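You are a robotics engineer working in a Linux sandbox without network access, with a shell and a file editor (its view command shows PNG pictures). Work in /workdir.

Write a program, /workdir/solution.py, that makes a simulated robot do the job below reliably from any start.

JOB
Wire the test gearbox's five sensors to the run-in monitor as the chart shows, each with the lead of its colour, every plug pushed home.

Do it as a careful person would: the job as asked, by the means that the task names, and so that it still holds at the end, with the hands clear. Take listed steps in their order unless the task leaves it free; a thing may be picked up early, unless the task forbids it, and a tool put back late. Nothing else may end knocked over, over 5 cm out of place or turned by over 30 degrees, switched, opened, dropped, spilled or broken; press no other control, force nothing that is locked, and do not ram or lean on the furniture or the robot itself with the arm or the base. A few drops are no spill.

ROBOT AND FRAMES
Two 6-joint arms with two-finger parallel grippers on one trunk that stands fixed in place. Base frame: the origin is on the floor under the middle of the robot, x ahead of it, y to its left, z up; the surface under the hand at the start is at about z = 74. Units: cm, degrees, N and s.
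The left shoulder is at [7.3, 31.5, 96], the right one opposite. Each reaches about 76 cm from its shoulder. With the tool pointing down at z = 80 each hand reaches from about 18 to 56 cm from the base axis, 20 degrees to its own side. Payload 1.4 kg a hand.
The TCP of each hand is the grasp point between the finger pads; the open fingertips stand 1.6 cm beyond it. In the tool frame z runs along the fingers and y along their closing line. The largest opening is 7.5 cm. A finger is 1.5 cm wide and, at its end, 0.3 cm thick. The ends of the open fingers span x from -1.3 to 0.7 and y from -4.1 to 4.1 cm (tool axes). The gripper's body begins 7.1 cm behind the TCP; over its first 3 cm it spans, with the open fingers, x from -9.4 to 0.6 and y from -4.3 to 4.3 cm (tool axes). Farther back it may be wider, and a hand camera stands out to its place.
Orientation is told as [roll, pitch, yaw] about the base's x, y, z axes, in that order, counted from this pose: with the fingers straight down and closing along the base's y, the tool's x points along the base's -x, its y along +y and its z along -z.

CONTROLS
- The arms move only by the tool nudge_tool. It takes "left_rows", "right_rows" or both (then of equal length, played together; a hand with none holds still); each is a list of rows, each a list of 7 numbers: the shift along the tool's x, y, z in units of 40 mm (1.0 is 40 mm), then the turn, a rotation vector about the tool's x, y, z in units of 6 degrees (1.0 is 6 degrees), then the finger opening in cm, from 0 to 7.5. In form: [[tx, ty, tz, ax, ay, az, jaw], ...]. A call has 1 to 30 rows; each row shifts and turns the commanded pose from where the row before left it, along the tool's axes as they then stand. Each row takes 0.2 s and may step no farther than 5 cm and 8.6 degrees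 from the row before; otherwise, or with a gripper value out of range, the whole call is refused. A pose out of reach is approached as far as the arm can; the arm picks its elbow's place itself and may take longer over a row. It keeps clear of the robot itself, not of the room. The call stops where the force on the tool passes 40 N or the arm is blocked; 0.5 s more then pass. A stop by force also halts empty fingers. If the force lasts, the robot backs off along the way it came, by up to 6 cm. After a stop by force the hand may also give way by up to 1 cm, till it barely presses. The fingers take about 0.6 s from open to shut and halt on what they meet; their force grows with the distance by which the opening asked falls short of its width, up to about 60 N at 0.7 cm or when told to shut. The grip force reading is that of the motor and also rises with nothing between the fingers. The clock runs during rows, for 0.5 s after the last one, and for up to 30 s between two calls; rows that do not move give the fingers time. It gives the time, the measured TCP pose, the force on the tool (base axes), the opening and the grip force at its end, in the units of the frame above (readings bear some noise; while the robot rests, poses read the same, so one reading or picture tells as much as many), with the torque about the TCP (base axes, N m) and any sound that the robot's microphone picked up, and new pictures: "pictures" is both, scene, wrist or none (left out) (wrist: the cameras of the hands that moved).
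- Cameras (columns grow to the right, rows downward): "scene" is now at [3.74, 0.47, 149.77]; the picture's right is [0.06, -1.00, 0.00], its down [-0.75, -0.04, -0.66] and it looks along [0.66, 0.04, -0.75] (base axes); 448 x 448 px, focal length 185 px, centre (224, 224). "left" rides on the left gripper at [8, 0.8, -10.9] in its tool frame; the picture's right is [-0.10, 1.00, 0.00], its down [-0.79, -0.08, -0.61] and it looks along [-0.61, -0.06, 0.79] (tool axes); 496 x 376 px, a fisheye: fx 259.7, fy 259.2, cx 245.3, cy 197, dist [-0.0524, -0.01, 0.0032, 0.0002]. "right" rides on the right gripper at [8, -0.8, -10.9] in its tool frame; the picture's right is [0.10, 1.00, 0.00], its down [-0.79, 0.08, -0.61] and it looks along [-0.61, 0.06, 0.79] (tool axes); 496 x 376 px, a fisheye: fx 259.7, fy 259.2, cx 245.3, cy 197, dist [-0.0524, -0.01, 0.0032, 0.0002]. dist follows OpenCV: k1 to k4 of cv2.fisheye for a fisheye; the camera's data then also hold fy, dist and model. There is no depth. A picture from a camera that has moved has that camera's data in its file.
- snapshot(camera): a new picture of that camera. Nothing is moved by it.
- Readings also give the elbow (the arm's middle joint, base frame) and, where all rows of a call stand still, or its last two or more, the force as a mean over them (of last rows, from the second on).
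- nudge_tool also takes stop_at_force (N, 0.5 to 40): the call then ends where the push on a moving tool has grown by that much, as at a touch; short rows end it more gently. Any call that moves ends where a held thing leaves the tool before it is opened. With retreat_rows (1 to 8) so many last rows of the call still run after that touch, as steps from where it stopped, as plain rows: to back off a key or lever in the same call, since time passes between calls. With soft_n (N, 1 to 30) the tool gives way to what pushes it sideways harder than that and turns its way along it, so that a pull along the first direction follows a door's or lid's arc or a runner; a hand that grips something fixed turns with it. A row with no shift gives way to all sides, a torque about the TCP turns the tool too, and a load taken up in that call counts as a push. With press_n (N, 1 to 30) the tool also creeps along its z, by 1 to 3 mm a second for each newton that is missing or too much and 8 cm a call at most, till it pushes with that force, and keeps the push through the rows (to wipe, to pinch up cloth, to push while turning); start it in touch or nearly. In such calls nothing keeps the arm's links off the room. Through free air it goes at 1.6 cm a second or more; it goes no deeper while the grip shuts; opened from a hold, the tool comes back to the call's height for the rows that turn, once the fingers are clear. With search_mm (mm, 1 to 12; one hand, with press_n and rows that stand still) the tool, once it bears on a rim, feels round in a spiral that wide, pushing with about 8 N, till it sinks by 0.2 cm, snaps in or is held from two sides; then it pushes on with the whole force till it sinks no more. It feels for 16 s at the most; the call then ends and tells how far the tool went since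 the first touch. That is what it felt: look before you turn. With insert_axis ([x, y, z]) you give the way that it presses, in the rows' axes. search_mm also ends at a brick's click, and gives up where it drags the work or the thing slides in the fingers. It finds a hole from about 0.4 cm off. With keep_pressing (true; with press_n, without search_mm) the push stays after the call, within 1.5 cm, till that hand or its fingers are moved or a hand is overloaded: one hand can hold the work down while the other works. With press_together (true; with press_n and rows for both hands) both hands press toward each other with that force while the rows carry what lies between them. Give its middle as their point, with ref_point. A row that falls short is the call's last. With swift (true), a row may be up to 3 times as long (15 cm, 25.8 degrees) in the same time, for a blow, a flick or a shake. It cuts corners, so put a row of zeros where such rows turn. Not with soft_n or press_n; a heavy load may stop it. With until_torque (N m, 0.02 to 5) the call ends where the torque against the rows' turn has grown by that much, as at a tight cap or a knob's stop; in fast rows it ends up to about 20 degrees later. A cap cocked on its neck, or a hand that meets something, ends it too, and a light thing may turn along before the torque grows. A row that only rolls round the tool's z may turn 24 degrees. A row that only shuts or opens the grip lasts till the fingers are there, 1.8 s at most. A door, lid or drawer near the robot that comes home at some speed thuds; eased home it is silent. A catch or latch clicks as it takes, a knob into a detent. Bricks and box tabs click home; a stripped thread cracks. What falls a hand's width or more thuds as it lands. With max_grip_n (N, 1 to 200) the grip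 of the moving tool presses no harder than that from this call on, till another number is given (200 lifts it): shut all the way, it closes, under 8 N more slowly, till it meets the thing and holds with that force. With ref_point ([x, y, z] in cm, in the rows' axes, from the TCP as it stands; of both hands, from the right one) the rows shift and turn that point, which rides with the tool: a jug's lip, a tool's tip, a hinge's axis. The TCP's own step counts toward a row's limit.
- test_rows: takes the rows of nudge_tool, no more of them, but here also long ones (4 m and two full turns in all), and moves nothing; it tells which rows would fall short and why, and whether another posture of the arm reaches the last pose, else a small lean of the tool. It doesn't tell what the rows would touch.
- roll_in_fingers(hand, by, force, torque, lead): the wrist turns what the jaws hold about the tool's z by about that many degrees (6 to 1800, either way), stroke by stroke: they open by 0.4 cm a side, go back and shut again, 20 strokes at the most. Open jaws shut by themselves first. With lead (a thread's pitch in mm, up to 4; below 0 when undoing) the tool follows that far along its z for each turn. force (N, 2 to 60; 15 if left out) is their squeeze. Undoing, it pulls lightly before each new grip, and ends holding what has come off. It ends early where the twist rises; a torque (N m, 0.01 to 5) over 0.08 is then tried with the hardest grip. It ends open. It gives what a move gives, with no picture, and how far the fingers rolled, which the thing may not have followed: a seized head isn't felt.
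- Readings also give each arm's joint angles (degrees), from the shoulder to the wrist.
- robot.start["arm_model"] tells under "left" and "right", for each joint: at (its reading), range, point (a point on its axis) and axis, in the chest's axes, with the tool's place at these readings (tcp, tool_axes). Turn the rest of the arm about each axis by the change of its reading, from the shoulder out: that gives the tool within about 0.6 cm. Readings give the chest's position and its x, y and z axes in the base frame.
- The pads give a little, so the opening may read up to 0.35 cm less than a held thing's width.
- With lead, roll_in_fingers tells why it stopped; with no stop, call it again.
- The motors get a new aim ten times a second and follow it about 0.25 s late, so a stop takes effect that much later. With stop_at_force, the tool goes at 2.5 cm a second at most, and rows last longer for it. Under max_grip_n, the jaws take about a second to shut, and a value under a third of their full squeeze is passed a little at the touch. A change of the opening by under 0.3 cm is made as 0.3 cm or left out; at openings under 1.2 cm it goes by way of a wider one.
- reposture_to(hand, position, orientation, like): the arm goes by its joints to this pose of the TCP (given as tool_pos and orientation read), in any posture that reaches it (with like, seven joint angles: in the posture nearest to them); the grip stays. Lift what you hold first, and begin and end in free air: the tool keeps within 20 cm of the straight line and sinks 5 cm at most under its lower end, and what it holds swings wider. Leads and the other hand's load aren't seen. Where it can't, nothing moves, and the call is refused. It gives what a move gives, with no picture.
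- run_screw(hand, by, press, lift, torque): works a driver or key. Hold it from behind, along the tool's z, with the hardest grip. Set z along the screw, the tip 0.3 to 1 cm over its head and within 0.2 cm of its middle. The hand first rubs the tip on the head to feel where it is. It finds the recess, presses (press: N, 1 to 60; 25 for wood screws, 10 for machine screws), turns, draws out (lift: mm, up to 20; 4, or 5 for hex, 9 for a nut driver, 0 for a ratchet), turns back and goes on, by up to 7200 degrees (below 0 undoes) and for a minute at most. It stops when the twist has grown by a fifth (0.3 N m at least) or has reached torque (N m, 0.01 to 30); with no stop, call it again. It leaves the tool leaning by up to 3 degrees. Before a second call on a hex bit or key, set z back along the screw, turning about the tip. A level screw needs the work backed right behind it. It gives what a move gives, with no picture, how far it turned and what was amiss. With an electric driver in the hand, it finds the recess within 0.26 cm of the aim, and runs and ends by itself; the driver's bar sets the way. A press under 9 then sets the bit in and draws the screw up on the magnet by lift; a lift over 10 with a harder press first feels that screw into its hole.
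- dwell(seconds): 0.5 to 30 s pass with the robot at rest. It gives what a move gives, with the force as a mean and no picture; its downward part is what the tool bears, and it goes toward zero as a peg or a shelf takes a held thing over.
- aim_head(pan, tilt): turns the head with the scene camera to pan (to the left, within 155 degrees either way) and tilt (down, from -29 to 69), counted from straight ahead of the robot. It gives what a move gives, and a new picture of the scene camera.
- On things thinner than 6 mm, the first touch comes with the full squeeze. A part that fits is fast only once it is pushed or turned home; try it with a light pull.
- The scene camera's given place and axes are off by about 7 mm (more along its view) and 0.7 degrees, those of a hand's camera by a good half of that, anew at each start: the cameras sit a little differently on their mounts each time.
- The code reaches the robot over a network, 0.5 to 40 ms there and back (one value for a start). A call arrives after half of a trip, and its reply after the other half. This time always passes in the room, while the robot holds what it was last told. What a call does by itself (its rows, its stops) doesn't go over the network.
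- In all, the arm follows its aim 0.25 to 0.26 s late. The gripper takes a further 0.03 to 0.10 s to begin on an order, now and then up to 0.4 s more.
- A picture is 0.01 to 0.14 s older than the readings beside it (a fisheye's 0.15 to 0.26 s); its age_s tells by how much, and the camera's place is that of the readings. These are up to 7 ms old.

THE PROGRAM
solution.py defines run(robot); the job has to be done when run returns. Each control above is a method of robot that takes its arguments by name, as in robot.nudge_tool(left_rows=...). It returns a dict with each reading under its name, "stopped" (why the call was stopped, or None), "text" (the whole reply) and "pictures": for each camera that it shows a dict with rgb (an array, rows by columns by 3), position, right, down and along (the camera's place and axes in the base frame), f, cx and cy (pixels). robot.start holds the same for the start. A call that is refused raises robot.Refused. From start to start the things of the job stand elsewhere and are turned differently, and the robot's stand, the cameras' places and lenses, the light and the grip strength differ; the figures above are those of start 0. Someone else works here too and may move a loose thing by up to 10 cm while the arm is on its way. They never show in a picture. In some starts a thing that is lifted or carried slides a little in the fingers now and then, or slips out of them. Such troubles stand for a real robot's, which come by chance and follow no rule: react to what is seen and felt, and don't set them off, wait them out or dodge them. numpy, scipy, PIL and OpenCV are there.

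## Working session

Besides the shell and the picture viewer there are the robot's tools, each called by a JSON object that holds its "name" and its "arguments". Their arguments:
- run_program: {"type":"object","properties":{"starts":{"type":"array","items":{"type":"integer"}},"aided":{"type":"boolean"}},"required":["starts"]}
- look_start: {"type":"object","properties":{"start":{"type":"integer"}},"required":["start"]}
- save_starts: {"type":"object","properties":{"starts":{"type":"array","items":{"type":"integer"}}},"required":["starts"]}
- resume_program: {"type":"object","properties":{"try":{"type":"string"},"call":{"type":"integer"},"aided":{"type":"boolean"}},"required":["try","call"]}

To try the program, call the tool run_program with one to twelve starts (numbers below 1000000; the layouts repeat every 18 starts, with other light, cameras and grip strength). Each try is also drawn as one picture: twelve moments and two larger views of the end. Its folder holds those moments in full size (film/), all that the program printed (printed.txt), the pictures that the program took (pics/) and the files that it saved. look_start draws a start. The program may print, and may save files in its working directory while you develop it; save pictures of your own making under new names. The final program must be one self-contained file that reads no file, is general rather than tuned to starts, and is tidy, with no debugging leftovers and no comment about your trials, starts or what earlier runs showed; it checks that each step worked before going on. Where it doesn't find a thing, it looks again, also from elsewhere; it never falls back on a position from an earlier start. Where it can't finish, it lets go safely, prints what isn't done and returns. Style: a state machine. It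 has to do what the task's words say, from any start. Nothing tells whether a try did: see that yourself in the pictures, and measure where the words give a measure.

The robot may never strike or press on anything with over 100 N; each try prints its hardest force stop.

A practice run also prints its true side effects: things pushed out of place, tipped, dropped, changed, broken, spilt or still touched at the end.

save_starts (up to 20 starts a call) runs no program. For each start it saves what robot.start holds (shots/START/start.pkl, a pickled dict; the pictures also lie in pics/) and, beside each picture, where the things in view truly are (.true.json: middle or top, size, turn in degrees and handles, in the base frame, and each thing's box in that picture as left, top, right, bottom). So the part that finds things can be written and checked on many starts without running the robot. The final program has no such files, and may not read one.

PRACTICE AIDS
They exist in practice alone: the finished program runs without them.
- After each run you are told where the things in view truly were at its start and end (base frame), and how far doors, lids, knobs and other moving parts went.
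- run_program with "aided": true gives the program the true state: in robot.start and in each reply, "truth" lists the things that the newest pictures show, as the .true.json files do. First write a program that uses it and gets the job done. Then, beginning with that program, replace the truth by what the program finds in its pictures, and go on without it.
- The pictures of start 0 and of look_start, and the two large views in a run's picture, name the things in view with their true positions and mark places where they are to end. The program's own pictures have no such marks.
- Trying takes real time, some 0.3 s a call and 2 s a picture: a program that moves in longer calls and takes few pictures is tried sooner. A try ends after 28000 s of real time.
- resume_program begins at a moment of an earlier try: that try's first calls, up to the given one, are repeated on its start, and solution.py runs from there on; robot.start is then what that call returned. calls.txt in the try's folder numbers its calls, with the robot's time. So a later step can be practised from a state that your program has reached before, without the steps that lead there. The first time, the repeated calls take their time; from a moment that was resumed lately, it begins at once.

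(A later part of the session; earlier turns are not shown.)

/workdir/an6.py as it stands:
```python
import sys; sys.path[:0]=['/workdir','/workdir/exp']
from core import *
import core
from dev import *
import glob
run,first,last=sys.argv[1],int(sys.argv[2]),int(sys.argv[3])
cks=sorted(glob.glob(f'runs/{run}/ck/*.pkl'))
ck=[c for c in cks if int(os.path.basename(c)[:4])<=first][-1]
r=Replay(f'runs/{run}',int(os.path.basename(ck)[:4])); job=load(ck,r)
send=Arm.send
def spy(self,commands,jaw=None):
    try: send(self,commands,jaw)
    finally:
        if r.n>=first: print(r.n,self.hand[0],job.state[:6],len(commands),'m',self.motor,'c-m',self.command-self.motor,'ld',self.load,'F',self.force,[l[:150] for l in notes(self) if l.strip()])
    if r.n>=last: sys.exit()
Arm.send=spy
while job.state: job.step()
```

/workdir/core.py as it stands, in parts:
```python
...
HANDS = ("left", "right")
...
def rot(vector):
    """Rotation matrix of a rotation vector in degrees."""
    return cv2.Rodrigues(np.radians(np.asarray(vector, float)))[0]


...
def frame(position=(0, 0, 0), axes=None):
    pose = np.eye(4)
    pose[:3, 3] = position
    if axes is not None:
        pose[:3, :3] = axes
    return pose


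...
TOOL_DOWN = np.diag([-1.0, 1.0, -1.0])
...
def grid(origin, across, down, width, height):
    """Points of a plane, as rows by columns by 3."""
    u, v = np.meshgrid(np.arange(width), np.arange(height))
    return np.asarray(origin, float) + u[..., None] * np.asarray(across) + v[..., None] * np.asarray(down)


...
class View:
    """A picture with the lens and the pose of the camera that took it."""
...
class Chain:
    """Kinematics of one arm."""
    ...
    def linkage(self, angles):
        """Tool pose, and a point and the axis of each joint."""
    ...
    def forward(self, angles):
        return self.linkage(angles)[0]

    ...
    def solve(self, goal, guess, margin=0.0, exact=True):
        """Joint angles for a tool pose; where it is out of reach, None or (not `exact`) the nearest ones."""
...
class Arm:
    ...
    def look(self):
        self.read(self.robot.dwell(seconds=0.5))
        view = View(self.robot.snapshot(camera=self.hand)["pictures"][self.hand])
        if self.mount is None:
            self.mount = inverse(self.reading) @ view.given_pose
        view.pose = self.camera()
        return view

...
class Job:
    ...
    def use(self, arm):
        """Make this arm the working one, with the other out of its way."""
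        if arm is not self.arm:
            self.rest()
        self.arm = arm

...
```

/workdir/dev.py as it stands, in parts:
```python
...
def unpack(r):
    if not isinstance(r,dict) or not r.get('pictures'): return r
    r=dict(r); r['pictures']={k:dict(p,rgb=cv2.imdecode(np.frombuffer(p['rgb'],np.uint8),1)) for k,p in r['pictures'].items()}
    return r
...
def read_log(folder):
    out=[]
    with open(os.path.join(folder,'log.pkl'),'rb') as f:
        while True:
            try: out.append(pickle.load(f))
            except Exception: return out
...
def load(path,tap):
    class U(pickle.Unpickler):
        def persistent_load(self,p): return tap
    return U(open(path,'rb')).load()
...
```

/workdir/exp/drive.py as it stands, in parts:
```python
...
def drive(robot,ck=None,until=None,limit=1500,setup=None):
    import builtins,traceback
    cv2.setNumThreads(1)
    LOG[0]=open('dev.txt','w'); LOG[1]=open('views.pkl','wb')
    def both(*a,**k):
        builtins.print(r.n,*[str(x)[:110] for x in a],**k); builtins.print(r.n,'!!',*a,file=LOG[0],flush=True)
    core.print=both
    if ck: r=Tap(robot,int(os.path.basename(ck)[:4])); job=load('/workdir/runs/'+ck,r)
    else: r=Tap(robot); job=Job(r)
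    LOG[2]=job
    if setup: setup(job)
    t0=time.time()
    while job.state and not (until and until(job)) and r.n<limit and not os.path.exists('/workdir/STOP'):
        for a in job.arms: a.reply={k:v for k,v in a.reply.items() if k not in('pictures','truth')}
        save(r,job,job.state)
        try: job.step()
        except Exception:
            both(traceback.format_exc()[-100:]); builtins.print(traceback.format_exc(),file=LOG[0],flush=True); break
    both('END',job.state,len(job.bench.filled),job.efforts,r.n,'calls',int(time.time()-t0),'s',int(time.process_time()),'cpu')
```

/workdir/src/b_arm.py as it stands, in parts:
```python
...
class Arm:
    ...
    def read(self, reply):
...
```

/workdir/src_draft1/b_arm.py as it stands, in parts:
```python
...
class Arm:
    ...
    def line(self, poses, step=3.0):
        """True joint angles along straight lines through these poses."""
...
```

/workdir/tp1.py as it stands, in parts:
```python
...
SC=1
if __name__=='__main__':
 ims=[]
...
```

```bash
cd /workdir; python an6.py 024_start0 552 563 | cut -c1-330; echo; python an6.py 024_start1 324 331 | cut -c1-330; python - <<'E'
import sys; sys.path[:0]=['/workdir']
from dev import *
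L=read_log('runs/024_start0')
print(unpack(L[0][3])['arm_model'])
for n,name,kw,r in L:
    if n in (559,666,775): print(n,name,np.array(list(kw.values())[0]).round(2).tolist()); print(r['text'])
E
```

```text
552 l unplug 7 m [ 37.86  32.95 113.92  -5.21 115.13  31.49] c-m [-0.73  1.33  0.81 -1.39 -0.78 -1.13] ld [0. 0. 0. 0. 0. 0.] F [-0.7 -0.6  1.9] []
553 l unplug 1 m [ 37.98  32.93 113.96  -5.67 116.69  31.51] c-m [-0.34  1.5   0.44 -1.08  1.11 -0.53] ld [0. 0. 0. 0. 0. 0.] F [-0.3  0.3  1.8] []
554 l unplug 1 m [ 38.02  33.09 114.02  -5.7  116.91  31.5 ] c-m [-0.25  1.49  0.38 -0.46  1.04 -0.5 ] ld [0. 0. 0. 0. 0. 0.] F [-0.4 -0.3  1.4] []
555 l unplug 1 m [ 38.03  33.26 114.    -5.82 116.9   31.31] c-m [-0.22  1.47  0.4  -1.01  0.5  -0.93] ld [0. 0. 0. 0. 0. 0.] F [-0.2 -0.4  2.2] []
556 l unplug 0 m [ 38.1   33.28 114.03  -5.9  116.89  31.37] c-m [-0.29  1.45  0.37 -0.94  0.51 -0.99] ld [0. 0. 0. 0. 0. 0.] F [-0.7 -0.7  2.5] []
557 l unplug 12 m [ 43.3   27.91 124.32  -7.47 119.04  36.29] c-m [ 0.08 -1.66  0.86 -1.72  1.14  0.6 ] ld [0. 0. 0. 0. 0. 0.] F [ 1.9 -1.6 -1.4] ['heard: pop']
558 l lay_ou 9 m [35.25 -4.34 95.88 34.01 90.13  3.48] c-m [-0.73 -1.06 -0.25 -0.   -0.89 -1.19] ld [0. 0. 0. 0. 0. 0.] F [-1.3 -1.  -1.6] []
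559 l lay_ou 9 m [34.85 -2.41 77.01 18.21 88.98  3.09] c-m [0. 0. 0. 0. 0. 0.] ld [0. 0. 0. 0. 0. 0.] F [-0.3 -0.7  0.5] ['stopped in row 11 (left hand): the arm was blocked; the commanded pose is now the measured one']
white, lay_out: stopped in row 11 (left hand): the arm was blocked; the commanded pose is now the measured one
560 l recove 3 m [39.79 -8.92 81.37 17.95 94.3   3.9 ] c-m [ 0.79 -0.26  0.38  3.05  1.17  0.82] ld [0. 0. 0. 0. 0. 0.] F [ 0.7 -1.4  0.2] []
562 l put_do 19 m [ 50.53  31.04 124.65  -6.8  123.6   44.92] c-m [ 0.32  1.31  0.13 -1.74  1.36  0.59] ld [0. 0. 0. 0. 0. 0.] F [-0.3  0.6  1.1] []
563 l put_do 0 m [ 50.53  31.01 124.69  -7.3  123.88  45.1 ] c-m [ 0.32  1.34  0.08 -1.25  1.08  0.41] ld [0. 0. 0. 0. 0. 0.] F [ 0.  -0.7  1.8] ['heard: thud']

324 r take_p 1 m [-17.26  35.32 124.11 -11.5  116.32  38.42] c-m [ 0.98  0.49  0.45 -0.4   0.48  0.57] ld [0. 0. 0. 0. 0. 0.] F [-1.  -0.4  1. ] []
325 r take_p 0 m [-17.25  35.32 124.1  -11.5  116.3   38.38] c-m [ 0.97  0.49  0.46 -0.4   0.5   0.61] ld [0. 0. 0. 0. 0. 0.] F [-0.7  0.   1.4] []
326 r lay_ou 12 m [  6.14 -15.2  106.62  36.62  87.41   3.38] c-m [ 1.06 -1.06 -0.83  0.52 -0.78 -0.47] ld [0. 0. 0. 0. 0. 0.] F [ 0.1 -0.1 -2.1] []
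327 r lay_ou 11 m [36.84  2.37 74.82 23.03 87.92  3.48] c-m [0. 0. 0. 0. 0. 0.] ld [0. 0. 0. 0. 0. 0.] F [-1.3  0.  -1.6] ['stopped in row 13 (right hand): the arm was blocked; the commanded pose is now the measured one']
blue, lay_out: stopped in row 13 (right hand): the arm was blocked; the commanded pose is now the measured one
328 r recove 3 m [41.67 -4.44 80.42 22.72 93.04  5.3 ] c-m [ 0.42  0.1  -0.34  2.54  0.81  0.13] ld [0. 0. 0. 0. 0. 0.] F [0.5 0.4 0.3] []
330 r put_do 18 m [ 51.3   35.3  117.94  -0.48 122.27  48.27] c-m [ 0.18  1.38 -0.13 -1.35  1.43  0.64] ld [0. 0. 0. 0. 0. 0.] F [-0.3 -0.6  0.9] []
331 r put_do 0 m [ 51.29  35.31 117.92  -0.69 122.78  48.28] c-m [ 0.2   1.37 -0.11 -1.15  0.92  0.63] ld [0. 0. 0. 0. 0. 0.] F [-0.2 -0.3  1.4] ['heard: thud']
{'left': {'at': [-48.61, 26.26, 0.0, 93.84, 59.12, 90.1, -47.62], 'range': [[-148.0, 173.0], [-88.0, 118.0], [0.0, 0.0], [2.0, 175.0], [-88.0, 88.0], [2.0, 178.0], [-118.0, 118.0]], 'point': [[6.0, 30.0, -4.09], [7.32, 31.5, 0.0], [7.32, 31.5, 0.0], [15.05, 40.26, 23.68], [31.05, 58.42, 16.58], [33.73, 61.46, 9.23], [31.14, 58.54, 5.65]], 'axis': [[0.0, 0.0, -1.0], [-0.7502, 0.6612, 0.0], [0.0, 0.0, 0.0], [-0.7502, 0.6612, 0.0], [-0.7502, 0.6612, 0.0], [0.6611, 0.7502, 0.0136], [-0.0077, -0.0114, 0.9999]], 'slides': [False, False, False, False, False, False, False], 'tcp': [26.85, 58.61, -7.48], 'tool_axes': [[-0.9998, -0.0172, -0.0079], [-0.0173, 0.9998, 0.0112], [0.0077, 0.0114, -0.9999]]}, 'right': {'at': [-0.4, 26.78, 0.0, 93.69, 59.26, 89.13, -0.8], 'range': [[-148.0, 173.0], [-88.0, 118.0], [0.0, 0.0], [2.0, 175.0], [-88.0, 88.0], [2.0, 178.0], [-118.0, 118.0]], 'point': [[6.0, -30.0, -4.09], [8.0, -30.01, 0.0], [8.0, -30.01, 0.0], [19.9, -30.09, 23.57], [44.05, -30.26, 16.31], [48.04, -30.29, 8.93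], [44.1, -30.21, 5.38]], 'axis': [[0.0, 0.0, 1.0], [0.007, 1.0, 0.0], [0.0, 0.0, 0.0], [0.007, 1.0, 0.0], [0.007, 1.0, 0.0], [-1.0, 0.007, -0.0046], [0.0047, 0.0151, -0.9999]], 'slides': [False, False, False, False, False, False, False], 'tcp': [39.77, -30.04, -7.73], 'tool_axes': [[-1.0, -0.007, -0.0048], [-0.007, 0.9999, 0.0151], [0.0047, 0.0151, -0.9999]]}}
559 nudge_tool [[-0.95, -0.05, -0.52, 0.05, -1.32, 0.02, 0.0], [-0.86, -0.04, -0.42, 0.05, -1.13, 0.02, 0.0], [-0.9, -0.09, -0.31, 0.09, -1.13, -0.01, 0.0], [-0.93, -0.04, -0.2, 0.05, -1.13, 0.02, 0.0], [-0.94, -0.04, -0.09, 0.05, -1.13, 0.02, 0.0], [-0.64, 0.0, 0.3, 0.02, -0.85, 0.03, 0.0], [-0.93, -0.04, 0.13, 0.05, -1.13, 0.02, 0.0], [-0.91, -0.04, 0.24, 0.05, -1.13, 0.02, 0.0], [-0.87, -0.01, 0.35, 0.03, -1.13, 0.04, 0.0], [0.0, 0.0, 0.0, 0.0, 0.0, 0.0, 0.0], [0.0, 0.0, 0.0, 0.0, 0.0, 0.0, 0.0]]
time: 871.9
left_tool_pos: [44.02, 2.87, 129.11]
left_orientation: [-48.2, -85.8, 12.4]
left_contact_force: [-0.3, -0.7, 0.5]
left_mean force: [-6.07, 3.19, -17.76]
left_ft_torque: [-0.04, -0.08, 0.01]
left_gripper_width: 1.4
left_grasp_force: 59.7
left_joint angles: [34.8, -2.4, 0.0, 77.0, 18.2, 89.0, 3.1]
left_elbow: [6.68, 29.52, 122.4]
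right_tool_pos: [27.81, -44.4, 96.36]
right_orientation: [-3.0, -23.3, -29.6]
right_contact_force: [0.0, 0.8, 0.1]
right_mean force: [1.35, -0.54, 0.58]
right_ft_torque: [0.01, -0.02, 0.02]
right_gripper_width: 1.48
right_grasp_force: 0.0
right_joint angles: [-31.8, -14.4, 0.0, 121.4, 49.6, 92.1, -2.0]
right_elbow: [2.1, -27.59, 121.61]
left joints allow a turn about the tool's z of: [120.0, -110.0]
chest position: [0.01, 0.0, 96.0]
chest axes: [[1.0, 0.0001, 0.0], [-0.0001, 1.0, 0.0], [0.0, 0.0, 1.0]]
head pan, tilt: [3.2, 48.8]
stops so far: 1
stopped in row 11 (left hand): the arm was blocked; the commanded pose is now the measured one
666 nudge_tool [[-0.3, -0.12, -0.18, -0.02, -0.83, -0.62, 0.0], [-0.14, 0.0, 0.26, -0.52, -0.22, 0.6, 0.0], [-0.3, -0.06, 0.11, -0.38, -0.37, 0.07, 0.0], [-0.37, 0.02, 0.04, 0.53, -0.14, -0.8, 0.0], [-0.37, -0.01, 0.04, 0.53, -0.14, -0.8, 0.0], [-0.55, -0.02, 0.08, 0.78, -0.4, -0.89, 0.0], [-0.19, 0.04, 0.27, -0.13, -0.24, 0.28, 0.0], [-0.14, -0.19, 0.03, -0.84, -0.58, 0.51, 0.0], [-0.14, -0.07, 0.13, -0.73, -0.34, 0.43, 0.0], [0.0, 0.0, 0.0, 0.0, 0.0, 0.0, 0.0], [-0.25, 0.02, 0.01, 0.5, 0.02, -0.68, 0.0], [-0.25, 0.0, 0.0, 0.5, 0.02, -0.68, 0.0], [-0.23, 0.04, -0.03, 0.72, -0.03, -0.66, 0.0], [0.0, 0.0, 0.0, 0.0, 0.0, 0.0, 0.0], [0.25, 0.01, 0.01, -0.5, -0.0, 0.65, 0.0], [0.25, -0.0, 0.01, -0.5, -0.0, 0.65, 0.0], [0.15, -0.01, -0.0, -0.48, 0.02, 0.48, 0.0], [-0.42, 0.02, 0.01, 0.76, 0.04, -1.12, 0.0], [0.63, 0.15, -0.19, -0.04, 0.76, 0.52, 0.0], [0.65, 0.11, -0.14, -0.04, 0.76, 0.52, 0.0], [0.63, 0.14, -0.16, -0.08, 0.77, 0.48, 0.0], [0.65, 0.11, -0.11, -0.08, 0.77, 0.48, 0.0], [0.63, 0.14, -0.14, -0.11, 0.78, 0.45, 0.0], [0.65, 0.11, -0.08, -0.11, 0.78, 0.45, 0.0], [0.0, 0.0, 0.0, 0.0, 0.0, 0.0, 0.0], [0.0, 0.0, 0.0, 0.0, 0.0, 0.0, 0.0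]]
time: 1057.3
left_tool_pos: [45.24, -3.24, 80.67]
left_orientation: [-1.1, -35.5, 4.1]
left_contact_force: [-2.9, 2.3, 2.6]
left_ft_torque: [-0.92, -0.85, -0.29]
left_gripper_width: 1.37
left_grasp_force: 59.8
left_joint angles: [45.2, 46.1, 0.0, 83.2, 24.8, 115.3, 43.1]
left_elbow: [20.8, 15.11, 114.3]
right_tool_pos: [27.95, -44.28, 96.16]
right_orientation: [-2.7, -23.3, -29.0]
right_contact_force: [0.3, 0.4, 0.2]
right_ft_torque: [-0.02, 0.0, 0.02]
right_gripper_width: 1.48
right_grasp_force: 0.0
right_joint angles: [-31.6, -14.2, 0.0, 121.7, 49.1, 91.7, -2.4]
right_elbow: [2.2, -27.61, 121.59]
left joints allow a turn about the tool's z of: [160.0, -70.0]
chest position: [0.0, 0.0, 96.0]
chest axes: [[1.0, 0.0, 0.0002], [0.0, 1.0, -0.0002], [-0.0002, 0.0002, 1.0]]
head pan, tilt: [3.2, 48.8]
stops so far: 2, the hardest at 40 N
stopped in row 11 (left hand): the force on the tool passed its limit at 40 N (the readings are from after the stop); the commanded pose is now the measured one
775 nudge_tool [[-0.35, -0.04, 0.1, -0.05, -0.09, -0.54, 0.0], [-0.32, -0.17, 0.01, -0.51, -0.65, 0.56, 0.0], [-0.33, -0.13, 0.07, -0.33, -0.44, 0.03, 0.0], [-0.37, 0.06, -0.01, 0.57, -0.29, -0.49, 0.0], [-0.37, 0.04, -0.0, 0.57, -0.29, -0.49, 0.0], [-0.3, -0.0, 0.02, 0.41, -0.27, -0.51, 0.0], [-0.29, -0.02, 0.03, 0.41, -0.27, -0.51, 0.0], [-0.26, -0.01, 0.25, -0.06, -0.28, 0.3, 0.0], [-0.17, -0.31, 0.05, -0.81, -0.55, 0.36, 0.0], [-0.14, -0.19, 0.09, -0.68, -0.35, 0.26, 0.0], [0.0, 0.0, 0.0, 0.0, 0.0, 0.0, 0.0], [-0.25, 0.08, -0.03, 0.52, -0.09, -0.54, 0.0], [-0.26, 0.06, -0.03, 0.52, -0.09, -0.54, 0.0], [-0.24, 0.13, -0.02, 0.7, -0.08, -0.43, 0.0], [0.0, 0.0, 0.0, 0.0, 0.0, 0.0, 0.0], [0.24, -0.05, 0.05, -0.5, 0.09, 0.5, 0.0], [0.24, -0.07, 0.05, -0.5, 0.09, 0.5, 0.0], [0.18, -0.07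, -0.01, -0.48, 0.07, 0.33, 0.0], [-0.41, 0.11, -0.06, 0.78, -0.15, -0.91, 0.0], [0.72, 0.23, -0.17, -0.17, 0.94, 0.42, 0.0], [0.75, 0.2, -0.1, -0.17, 0.94, 0.42, 0.0], [0.72, 0.22, -0.15, -0.18, 0.95, 0.38, 0.0], [0.74, 0.2, -0.07, -0.18, 0.95, 0.38, 0.0], [0.72, 0.22, -0.12, -0.2, 0.96, 0.34, 0.0], [0.73, 0.19, -0.05, -0.2, 0.96, 0.34, 0.0], [0.0, 0.0, 0.0, 0.0, 0.0, 0.0, 0.0], [0.0, 0.0, 0.0, 0.0, 0.0, 0.0, 0.0]]
time: 1202.6
left_tool_pos: [45.11, 11.41, 80.8]
left_orientation: [1.1, -32.9, 3.0]
left_contact_force: [0.2, -1.7, 3.3]
left_ft_torque: [0.07, -0.13, -0.04]
left_gripper_width: 1.37
left_grasp_force: 60.3
left_joint angles: [29.6, 30.1, 0.0, 110.6, 11.3, 108.0, 28.4]
left_elbow: [19.3, 22.49, 118.79]
right_tool_pos: [28.99, -44.48, 96.57]
right_orientation: [-1.8, -24.0, -26.8]
right_contact_force: [0.2, 0.0, -0.2]
right_ft_torque: [0.03, 0.01, -0.04]
right_gripper_width: 3.39
right_grasp_force: 0.0
right_joint angles: [-31.6, -12.7, 0.0, 119.7, 48.9, 89.9, -4.4]
right_elbow: [2.8, -28.0, 121.81]
left joints allow a turn about the tool's z of: [150.0, -90.0]
chest position: [0.01, -0.01, 96.0]
chest axes: [[1.0, -0.0001, 0.0002], [0.0001, 1.0, 0.0], [-0.0002, 0.0, 1.0]]
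head pan, tilt: [3.2, 48.8]
heard: snap
stops so far: 3, the hardest at 40 N
stopped in row 12 (left hand): the force on the tool passed its limit at 40 N (the readings are from after the stop); the commanded pose is now the measured one
```

```bash
cd /workdir; cat runs/024_start0/printed.txt | tail -40 | cut -c1-400; grep -l test_rows exp/*.py *.py; ls runs/024_start0/pics | head -5; ls runs/024_start0/film
```

```text
335 white, aim: the plug sits askew in the fingers
506 white, aim: the pin does not find its hole
559 white, lay_out: stopped in row 11 (left hand): the arm was blocked; the commanded pose is now the measured one
666 green, push: stopped in row 11 (left hand): the force on the tool passed its limit at 40 N (the readings are f
681 green, push_again: the fingers did not get the plug
775 green, push: stopped in row 12 (left hand): the force on the tool passed its limit at 40 N (the readings are f
815 red, take_plug: the fingers shut to 0.36 cm, so not on the plug alone
932 END unplug 5 {'yellow': 1, 'red': 5, 'blue': 0, 'green': 2, 'white': 16, None: 0} 932 calls 2654 s 78 cpu
000_left.json
000_left.png
000_right.json
000_right.png
000_scene.json
00_0s.png
01_52s.png
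02_92s.png
03_156s.png
04_245s.png
05_338s.png
06_517s.png
07_675s.png
08_832s.png
09_1030s.png
10_1203s.png
11_1468s.png
```

```bash
cd /workdir; cat > an8.py <<'E'
import sys; sys.path[:0]=['/workdir','/workdir/exp']
from core import *
import core
from dev import *
import glob
D=[]
for s,last in ((0,932),(1,905),(2,690),(3,150)):
    run=f'024_start{s}'
    L=read_log('runs/'+run); st=unpack(L[0][3])
    ch={h:Chain(st,h) for h in HANDS}; cmd={}; mot={}; cq={}
    for n,name,kw,r in L[1:last]:
        if isinstance(r,str) or name=='snapshot': continue
        for h in HANDS:
            c=ch[h]
            turn=Rotation.from_euler("xyz",r[h+"_orientation"],degrees=True).as_matrix(); reading=frame(r[h+"_tool_pos"],turn@TOOL_DOWN)
            m=np.array(r[h+"_joint angles"],float)[c.used]
            if name=='reposture_to' and kw['hand']==h:
                cmd[h]=frame(kw['position'],Rotation.from_euler("xyz",kw['orientation'],degrees=True).as_matrix()@TOOL_DOWN); cq[h]=c.solve(cmd[h],m,exact=False)
            elif name=='nudge_tool' and h+'_rows' in kw:
                qs=[cq[h]]
                for row in kw[h+'_rows']:
                    cmd[h]=cmd[h]@frame(np.array(row[:3])*4,rot(np.array(row[3:6])*6)); qs.append(c.solve(cmd[h],qs[-1],exact=False))
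                cq[h]=qs[-1]
                if r['stopped']: cmd[h]=reading; cq[h]=c.solve(reading,m,exact=False)
                else:
                    q=np.array(qs)
                    mm=c.solve(reading,m,exact=False)
                    _,pts,ax=c.linkage(m); tool=c.forward(m)
                    D.append(dict(s=s,n=n,h=h,q=q,m=mm,mj=m,m0=mot[h],F=np.array(r[h+'_contact_force']),pts=pts,ax=ax,tool=tool))
            mot[h]=c.solve(reading,m,exact=False)
pickle.dump(D,open('data/fr.pkl','wb')); print(len(D))
E
python an8.py; cat > an9.py <<'E'
import pickle,numpy as np
import matplotlib; matplotlib.use('Agg'); import matplotlib.pyplot as plt
D=pickle.load(open('data/fr.pkl','rb'))
fig,A=plt.subplots(2,3,figsize=(16,10))
for j in range(6):
    X=[]
    for d in D:
        q=d['q'][:,j]; 
        if len(q)<4 or np.linalg.norm(d['F'])>9: continue
        last=q[-3]-q[-4]; tot=d['m'][j]-d['m0'][j]
        steps=np.diff(q[:-2]); 
        if abs(tot)<0.8 or np.sign(last)!=np.sign(tot) or (np.sign(steps[-4:])!=np.sign(tot)).any(): continue
        p=d['pts']; com=[(p[1]+p[2])/2,(p[2]+p[3])/2,(p[3]+p[4])/2,p[5],(d['tool'][:3,3]+p[5])/2]; mass=[1.2,1.0,.4,.4,.7]; first=[0,0,1,2,3,4][j]
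        g=sum(m*np.cross(c-p[j],[0,0,-9.8])@d['ax'][j]/100 for c,m in list(zip(com,mass))[first:])
        X.append((g if j else np.hypot(*(d['tool'][:2,3]-p[0][:2])),q[-1]-d['m'][j],np.sign(tot),d['s']+4*(d['h']=='right'),abs(last)))
    X=np.array(X); a=A.flat[j]
    for sg,mk in ((1,'^'),(-1,'v')):
        k=X[:,2]==sg; a.scatter(X[k,0],X[k,1],c=X[k,3],marker=mk,s=14,cmap='tab10',vmin=0,vmax=9)
    a.set_ylim(-3,3); a.grid(); a.set_title(str(j))
plt.tight_layout(); plt.savefig('v/m.png',dpi=80)
E
python an9.py
```

```text
1711Traceback (most recent call last):
  File "/workdir/an9.py", line 2, in <module>
    import matplotlib; matplotlib.use('Agg'); import matplotlib.pyplot as plt
    ^^^^^^^^^^^^^^^^^
ModuleNotFoundError: No module named 'matplotlib'
```

```bash
cd /workdir; cat > plot.py <<'E'
import cv2,numpy as np
PAL=[(180,119,31),(14,127,255),(44,160,44),(40,39,214),(189,103,148),(75,86,140),(194,119,227),(127,127,127),(34,189,188),(207,190,23)]
def scatter(x,y,c=None,mk=None,xr=None,yr=None,title='',W=500,H=420):
    x,y=np.asarray(x,float),np.asarray(y,float); im=np.full((H,W,3),255,np.uint8)
    xr=xr or (x.min(),x.max()); yr=yr or (y.min(),y.max())
    P=lambda a,b:(int(35+(a-xr[0])/(xr[1]-xr[0]+1e-9)*(W-45)),int(H-20-(b-yr[0])/(yr[1]-yr[0]+1e-9)*(H-40)))
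    def ticks(r):
        s=10**np.floor(np.log10((r[1]-r[0]+1e-9)/4)); s*=[k for k in (1,2,5,10) if (r[1]-r[0])/(s*k)<=12][0]
        return np.arange(np.ceil(r[0]/s),np.floor(r[1]/s)+1)*s
    for t in ticks(xr): cv2.line(im,P(t,yr[0]),P(t,yr[1]),(225,225,225)); cv2.putText(im,f'{t:g}',(P(t,0)[0]-8,H-5),0,.35,(0,0,0))
    for t in ticks(yr): cv2.line(im,P(xr[0],t),P(xr[1],t),(225,225,225)); cv2.putText(im,f'{t:.3g}',(1,P(0,t)[1]+3),0,.35,(0,0,0))
    for i in range(len(x)):
        col=PAL[int(c[i])%10] if c is not None else PAL[0]
        cv2.circle(im,P(x[i],y[i]),2,col,-1 if mk is None or mk[i]>0 else 1,cv2.LINE_AA)
    cv2.putText(im,title,(40,14),0,.5,(0,0,0)); return im
def sheet(ims,cols,name='v/m.png'):
    ims=list(ims)
    while len(ims)%cols: ims.append(0*ims[0])
    cv2.imwrite(name,np.vstack([np.hstack(ims[i:i+cols]) for i in range(0,len(ims),cols)]))
E
python - <<'E'
s=open('an9.py').read()
s=s.replace("import matplotlib; matplotlib.use('Agg'); import matplotlib.pyplot as plt","from plot import *").replace("fig,A=plt.subplots(2,3,figsize=(16,10))","ims=[]")
s=s[:s.index("    X=np.array(X)")]+"    X=np.array(X); ims.append(scatter(X[:,0],X[:,1],X[:,3],X[:,2],yr=(-3,3),title=str(j)))\nsheet(ims,3)\n"
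open('an9.py','w').write(s)
E
python an9.py
```

```text
(no output)
```

View /workdir/v/m.png

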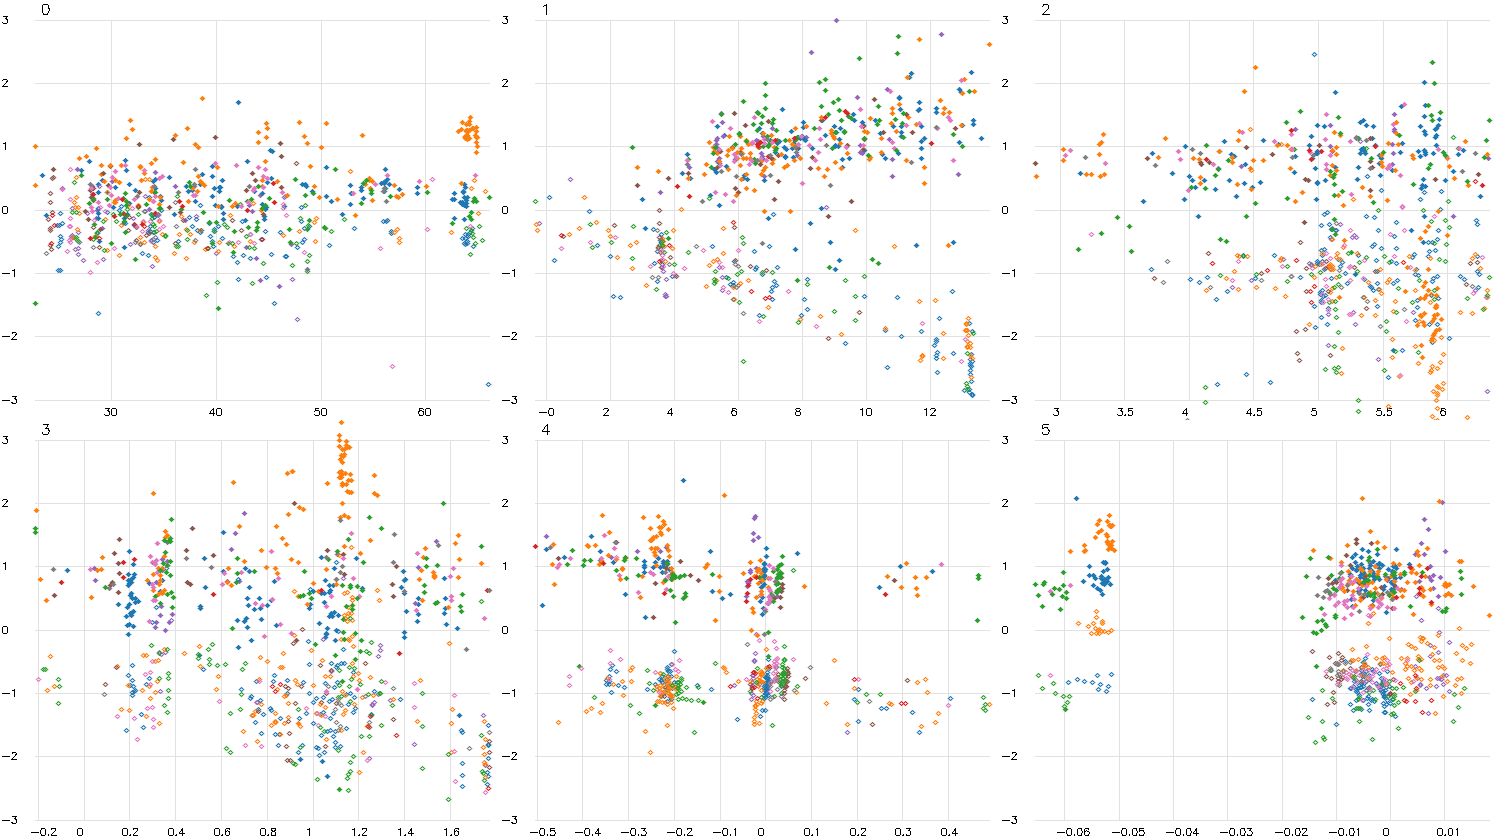

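```bash
cd /workdir; cat > an10.py <<'E'
import sys; sys.path[:0]=['/workdir']
from core import *
from dev import *
from plot import *
from scipy.optimize import least_squares as ls
D=pickle.load(open('data/fr.pkl','rb'))
breaks={0:[559,666,775],1:[181,216,327,709,745,757,788,848],2:[657,672,686],3:[]}
rows=[]; segs={}
for d in D:
    if len(d['q'])<4 or np.linalg.norm(d['F'])>9: continue
    seg=segs.setdefault((d['s'],d['h'],sum(d['n']>b for b in breaks[d['s']]) ),len(segs))
    p=d['pts']; com=[(p[1]+p[2])/2,(p[2]+p[3])/2,(p[3]+p[4])/2,p[5],(d['tool'][:3,3]+p[5])/2]; mass=[1.2,1.0,.4,.4,.7]
    t=d['tool'][:3,3]
    J=np.vstack([np.radians(np.cross(d['ax'],t-p)).T,d['ax'].T])
    # world twist about (42,0,80) -> tool twist
    r=t-[42,0,80]; A=np.eye(6); A[:3,3:]=-np.radians(np.array([[0,-r[2],r[1]],[r[2],0,-r[0]],[-r[1],r[0],0]]))
    M=np.linalg.solve(J,A)
    for j in range(6):
        q=d['q'][:,j]; last=q[-3]-q[-4]; tot=d['m'][j]-d['m0'][j]; steps=np.diff(q[:-2])
        if abs(tot)<0.3 or np.sign(last)!=np.sign(tot) or (np.sign(steps[-4:])!=np.sign(tot)).any(): continue
        first=[0,0,1,2,3,4][j]
        g=sum(m*np.cross(c-p[j],[0,0,-9.8])@d['ax'][j]/100 for c,m in list(zip(com,mass))[first:])
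        rows.append((seg,j,np.sign(tot),g,q[-1]-d['m'][j],min(abs(last),abs(tot)),d['s'],*M[j]))
R=np.array(rows); seg,j,sg,g,y,v,s=R[:,:7].T; seg=seg.astype(int); j=j.astype(int); M=R[:,7:]
def model(x):
    f=x[:30].reshape(6,5); T=x[30:].reshape(-1,6)
    return sg*(f[j,0]+f[j,1]*np.abs(g)+f[j,3]*np.minimum(v,5))+f[j,2]*g+f[j,4]+(M*T[seg]).sum(1)
x=ls(lambda x:np.r_[(model(x)-y)/.2,x[30:]/1.0,x[:30]/2],np.zeros(30+6*len(segs)),loss='soft_l1').x
print('f0 f1|g| g v bias'); print(x[:30].reshape(6,5).round(3))
for k,i in segs.items(): print(k,(seg==i).sum(),x[30+6*i:36+6*i])
e=y-model(x)
print([1.48*np.median(np.abs(e[j==k])).round(3) for k in range(6)])
sheet([scatter(v[j==k]*sg[j==k],e[j==k],s[j==k],xr=(-8,8),yr=(-1.5,1.5),title=str(k)) for k in range(6)],3)
E
python an10.py
```

```text
f0 f1|g| g v bias
[[ 0.41  0.    0.   -0.06  0.03]
 [ 0.28  0.12 -0.03 -0.03  0.06]
 [ 0.79  0.02  0.    0.01 -0.2 ]
 [ 0.65  0.27 -0.26  0.04  0.06]
 [ 0.73  0.72 -0.39  0.03  0.  ]
 [ 0.71  0.75 -1.07  0.03  0.  ]]
(0, 'left', 0) 864 [ 0.11  0.05  0.03 -0.11 -0.18  0.08]
(0, 'right', 0) 161 [-0.07  0.02 -0.06 -0.01  0.07  0.05]
(0, 'left', 1) 163 [-0.04  0.08 -0.07  0.07  0.09  0.1 ]
(0, 'right', 1) 40 [ 0.16 -0.38 -0.36 -0.05  0.87 -1.38]
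(0, 'left', 2) 116 [ 0.16  0.01  0.08 -0.02 -0.08  0.18]
(0, 'right', 2) 19 [ 0.66 -0.69 -0.67 -0.24  0.98 -2.15]
(0, 'left', 3) 218 [ 0.09  0.04  0.03  0.06 -0.16 -0.01]
(0, 'right', 3) 58 [ 0.2  -0.31 -0.19  0.31  1.02 -1.59]
(1, 'left', 0) 259 [ 0.02 -0.02  0.04 -0.09  0.03  0.11]
(1, 'right', 0) 96 [-0.05 -0.   -0.01  0.05  0.12  0.06]
(1, 'left', 1) 52 [-0.    0.14 -0.04  0.13  0.01  0.16]
(1, 'left', 2) 122 [0.04 0.01 0.05 0.02 0.01 0.06]
(1, 'right', 2) 72 [-0.18  0.56  0.33  0.41 -0.1   0.35]
(1, 'right', 3) 98 [-0.02 -0.06 -0.03 -0.01  0.12 -0.02]
(1, 'left', 3) 690 [-0.42 -0.87  0.56 -0.72  0.1  -0.46]
(1, 'left', 4) 48 [ 0.13  0.04 -0.07  0.17 -0.09  0.1 ]
(1, 'left', 5) 18 [-0.3  -0.03 -0.35  0.25  0.74 -0.08]
(1, 'left', 6) 46 [ 0.07 -0.1   0.03 -0.15 -0.04 -0.05]
(1, 'left', 7) 115 [-0.03 -0.03  0.02 -0.03  0.03  0.05]
(1, 'left', 8) 55 [-0.13 -0.07 -0.15  0.08  0.15 -0.06]
(1, 'right', 8) 23 [-0.68  0.6   0.34  0.54  0.49  0.66]
(2, 'left', 0) 793 [ 0.18  0.25 -0.02  0.15 -0.07 -0.01]
(2, 'right', 0) 442 [ 0.01 -0.08 -0.04 -0.08 -0.05  0.02]
(2, 'right', 1) 8 [-0.25  0.08 -0.56 -1.44 -1.1   0.06]
(2, 'left', 1) 11 [-0.46  0.04 -0.2   0.17  0.92 -0.75]
(2, 'left', 2) 17 [-0.13  0.19 -0.18  0.02  0.37  0.24]
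(2, 'left', 3) 6 [-0.91 -0.23  0.6  -3.46  1.18 -0.89]
(3, 'left', 0) 110 [ 0.01  0.09 -0.06 -0.03  0.04  0.03]
(3, 'right', 0) 159 [-0.03 -0.03  0.08  0.07 -0.03 -0.02]
[np.float64(0.20720000000000002), np.float64(0.28416), np.float64(0.38776), np.float64(0.43363999999999997), np.float64(0.20276000000000002), np.float64(0.23384)]
```

View /workdir/v/m.png

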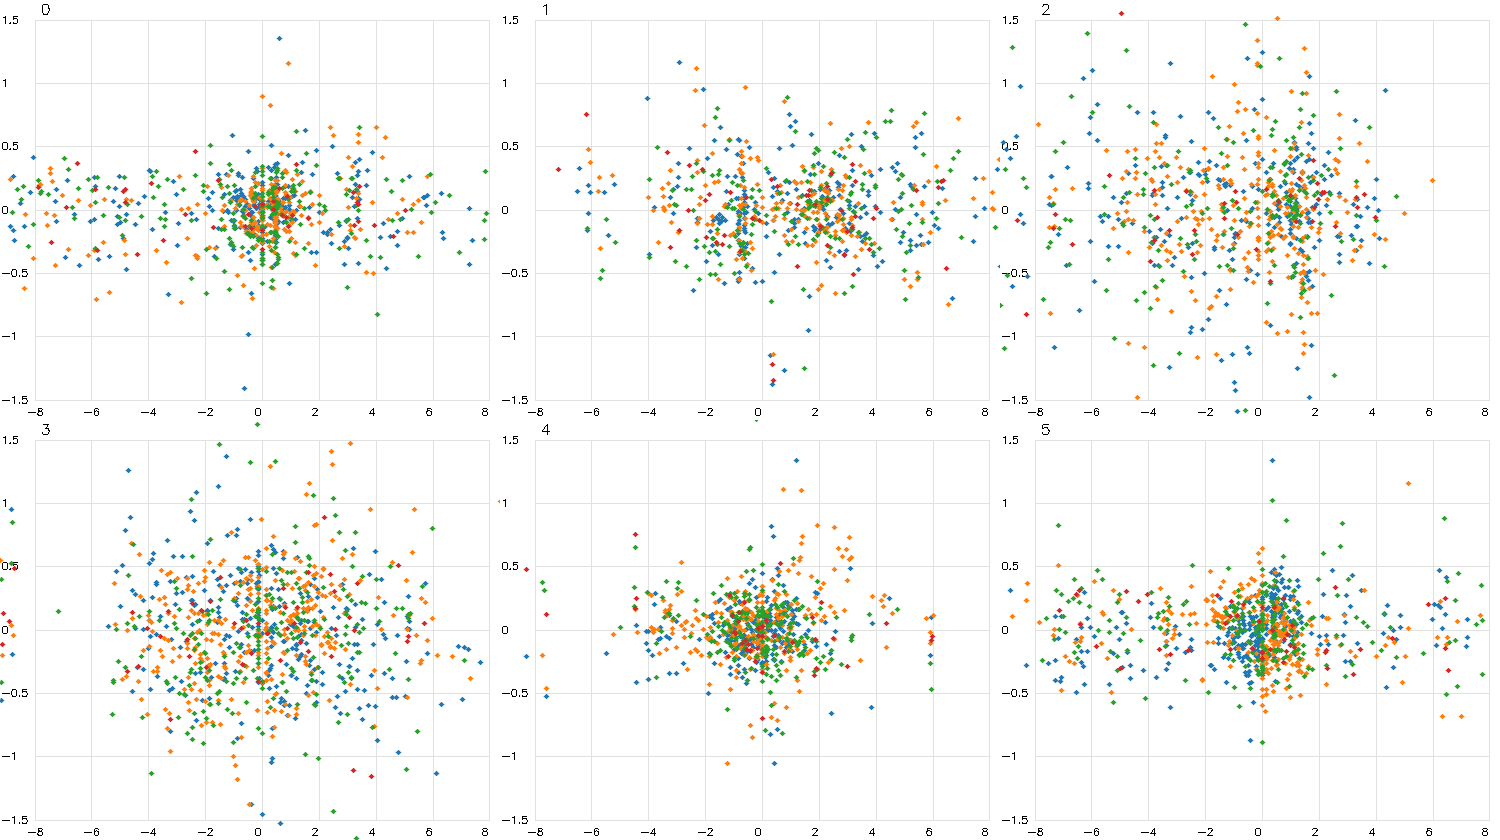

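```bash
cd /workdir; sed -i "s/rows.append((seg,j,np.sign(tot),g,q\[-1\]-d\['m'\]\[j\],min(abs(last),abs(tot)),d\['s'\],\*M\[j\]))/rows.append((seg,j,np.sign(tot),g,q[-1]-d['m'][j],min(abs(last),abs(tot)),d['s'],*M[j])); ANG.append((d['m'][j],d['h']=='left',d['mj'][j]-d['m'][j]))/; s/^rows=\[\]; /ANG=[]; rows=[]; /" an10.py; cat >> an10.py <<'E'
ANG=np.array(ANG); k0=(s==0)&(ANG[:,1]==1)
sheet([scatter(ANG[k0&(j==k),0],e[k0&(j==k)],sg[k0&(j==k)]+1,yr=(-1.5,1.5),title=str(k),W=760,H=300) for k in range(6)],2)
print([ANG[j==k,2].std().round(2) for k in range(6)],[ANG[j==k,2].mean().round(2) for k in range(6)])
for st in range(3):
  for k in range(6):
    kk=(s==st)&(ANG[:,1]==1)&(j==k); a=np.radians(ANG[kk,0]); w=np.arange(1,200,.5); ee=np.clip(e[kk],-.8,.8)
    sp=np.abs(np.exp(1j*w[:,None]*a)@ee)*2/kk.sum(); sp2=np.abs(np.exp(1j*w[:,None]*a)@(ee*sg[kk]))*2/kk.sum()
    print(st,k,kk.sum(),w[sp.argmax()],sp.max().round(2),'|',w[sp2.argmax()],sp2.max().round(2))
E
python an10.py | tail -19
```

```text
[np.float64(0.06), np.float64(0.06), np.float64(0.12), np.float64(0.09), np.float64(0.06), np.float64(0.05)] [np.float64(-0.01), np.float64(0.0), np.float64(0.0), np.float64(-0.0), np.float64(-0.0), np.float64(-0.0)]
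0 0 221 18.5 0.07 | 157.5 0.1
0 1 189 41.0 0.1 | 160.5 0.13
0 2 226 93.5 0.1 | 90.5 0.17
0 3 263 2.0 0.13 | 1.0 0.27
0 4 195 23.5 0.08 | 81.0 0.09
0 5 267 2.5 0.09 | 1.0 0.23
1 0 232 51.5 0.09 | 164.5 0.09
1 1 173 176.0 0.13 | 111.5 0.13
1 2 254 22.0 0.17 | 86.0 0.17
1 3 285 139.5 0.08 | 1.0 0.15
1 4 223 4.5 0.11 | 5.5 0.14
1 5 238 67.5 0.11 | 1.0 0.16
2 0 139 117.5 0.13 | 186.5 0.12
2 1 119 159.5 0.16 | 129.5 0.19
2 2 118 179.0 0.26 | 90.0 0.25
2 3 166 174.0 0.16 | 78.0 0.14
2 4 145 76.5 0.12 | 170.5 0.11
2 5 140 18.0 0.15 | 1.0 0.14
```

View /workdir/v/m.png

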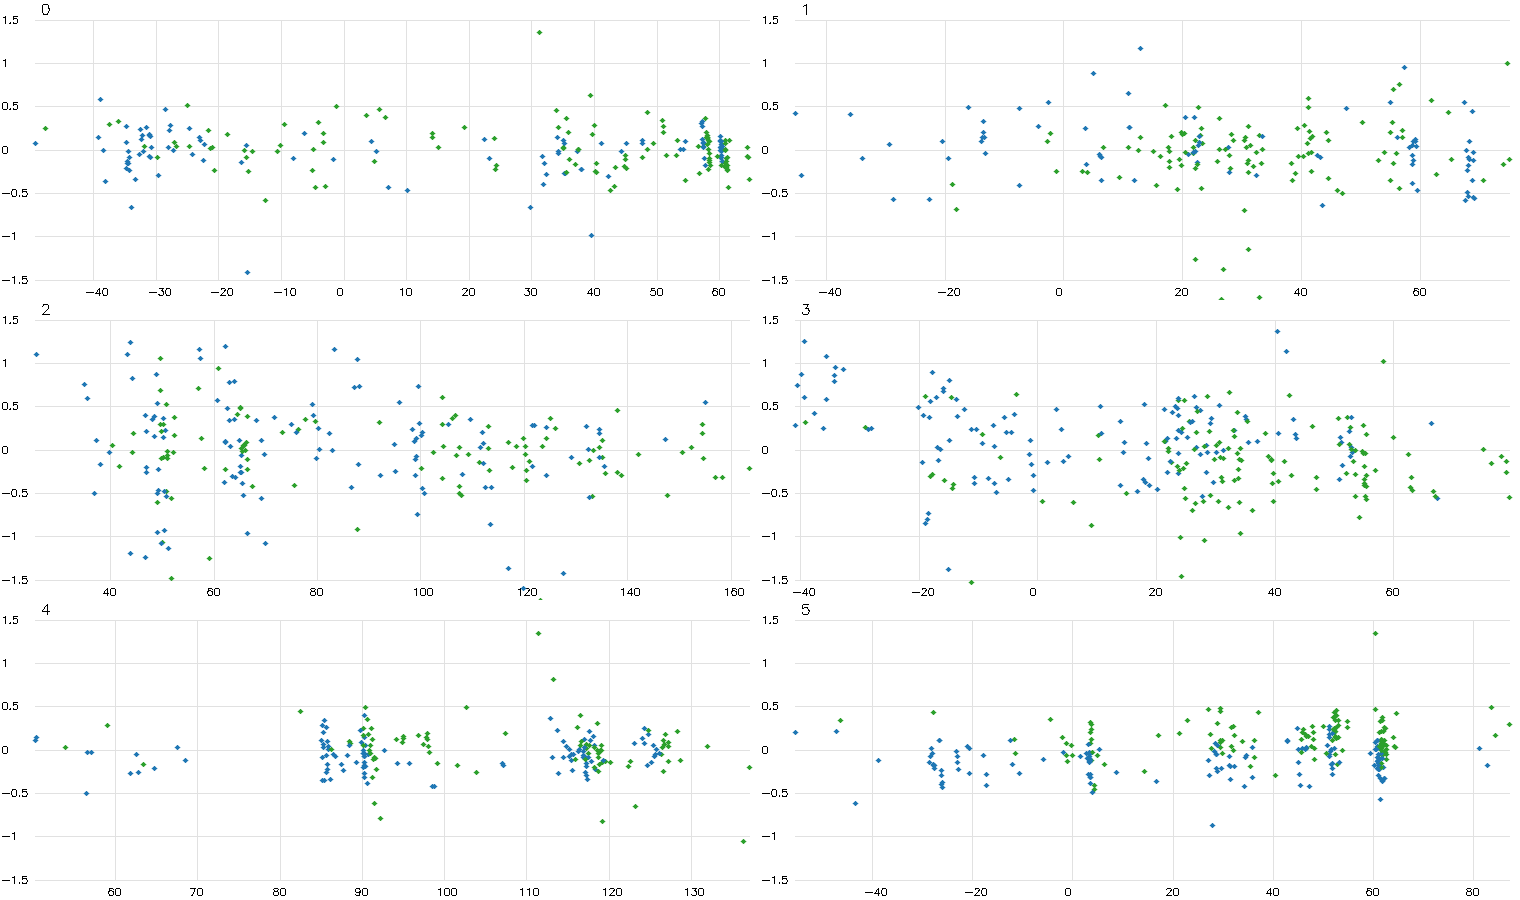

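```bash
cd /workdir; cat > vw.py <<'E'
import sys; sys.path[:0]=['/workdir']
from core import *
from dev import *
def views(run):
    out=[]
    with open(f'/workdir/runs/{run}/views.pkl','rb') as f:
        while True:
            try: out.append(pickle.load(f))
            except Exception: return out
_L={}
def get(run,n):
    if run not in _L: _L.clear(); _L[run]=({e[0]:e for e in read_log('/workdir/runs/'+run)},{v['n']:v for v in views(run)})
    L,V=_L[run]; m=V[n]; r=unpack(L[n][3]); v=View(r['pictures'][m['hand']],m['pose']); return v,m,r.get('truth')
def full(run,n,gamma=.8,flip=True):
    v,m,t=get(run,n); im=(255*(v.rgb/255.)**gamma).astype(np.uint8)
    im=np.ascontiguousarray(im[::-1,::-1,::-1] if flip else im[:,:,::-1]); cv2.putText(im,f"{run} {n} {m['hand']} {m['colour']}",(3,14),0,.5,(0,255,255)); return im
if __name__=='__main__':
    from plot import sheet
    ims=[]
    for a in sys.argv[1:]:
        if '_' in a: run=a
        else: ims.append(full(run,int(a)))
    sheet(ims,3)
E
python vw.py 024_start1 101 189 195 024_start0 116 122 801 024_start2 243 569 75
```

```text
(no output)
```

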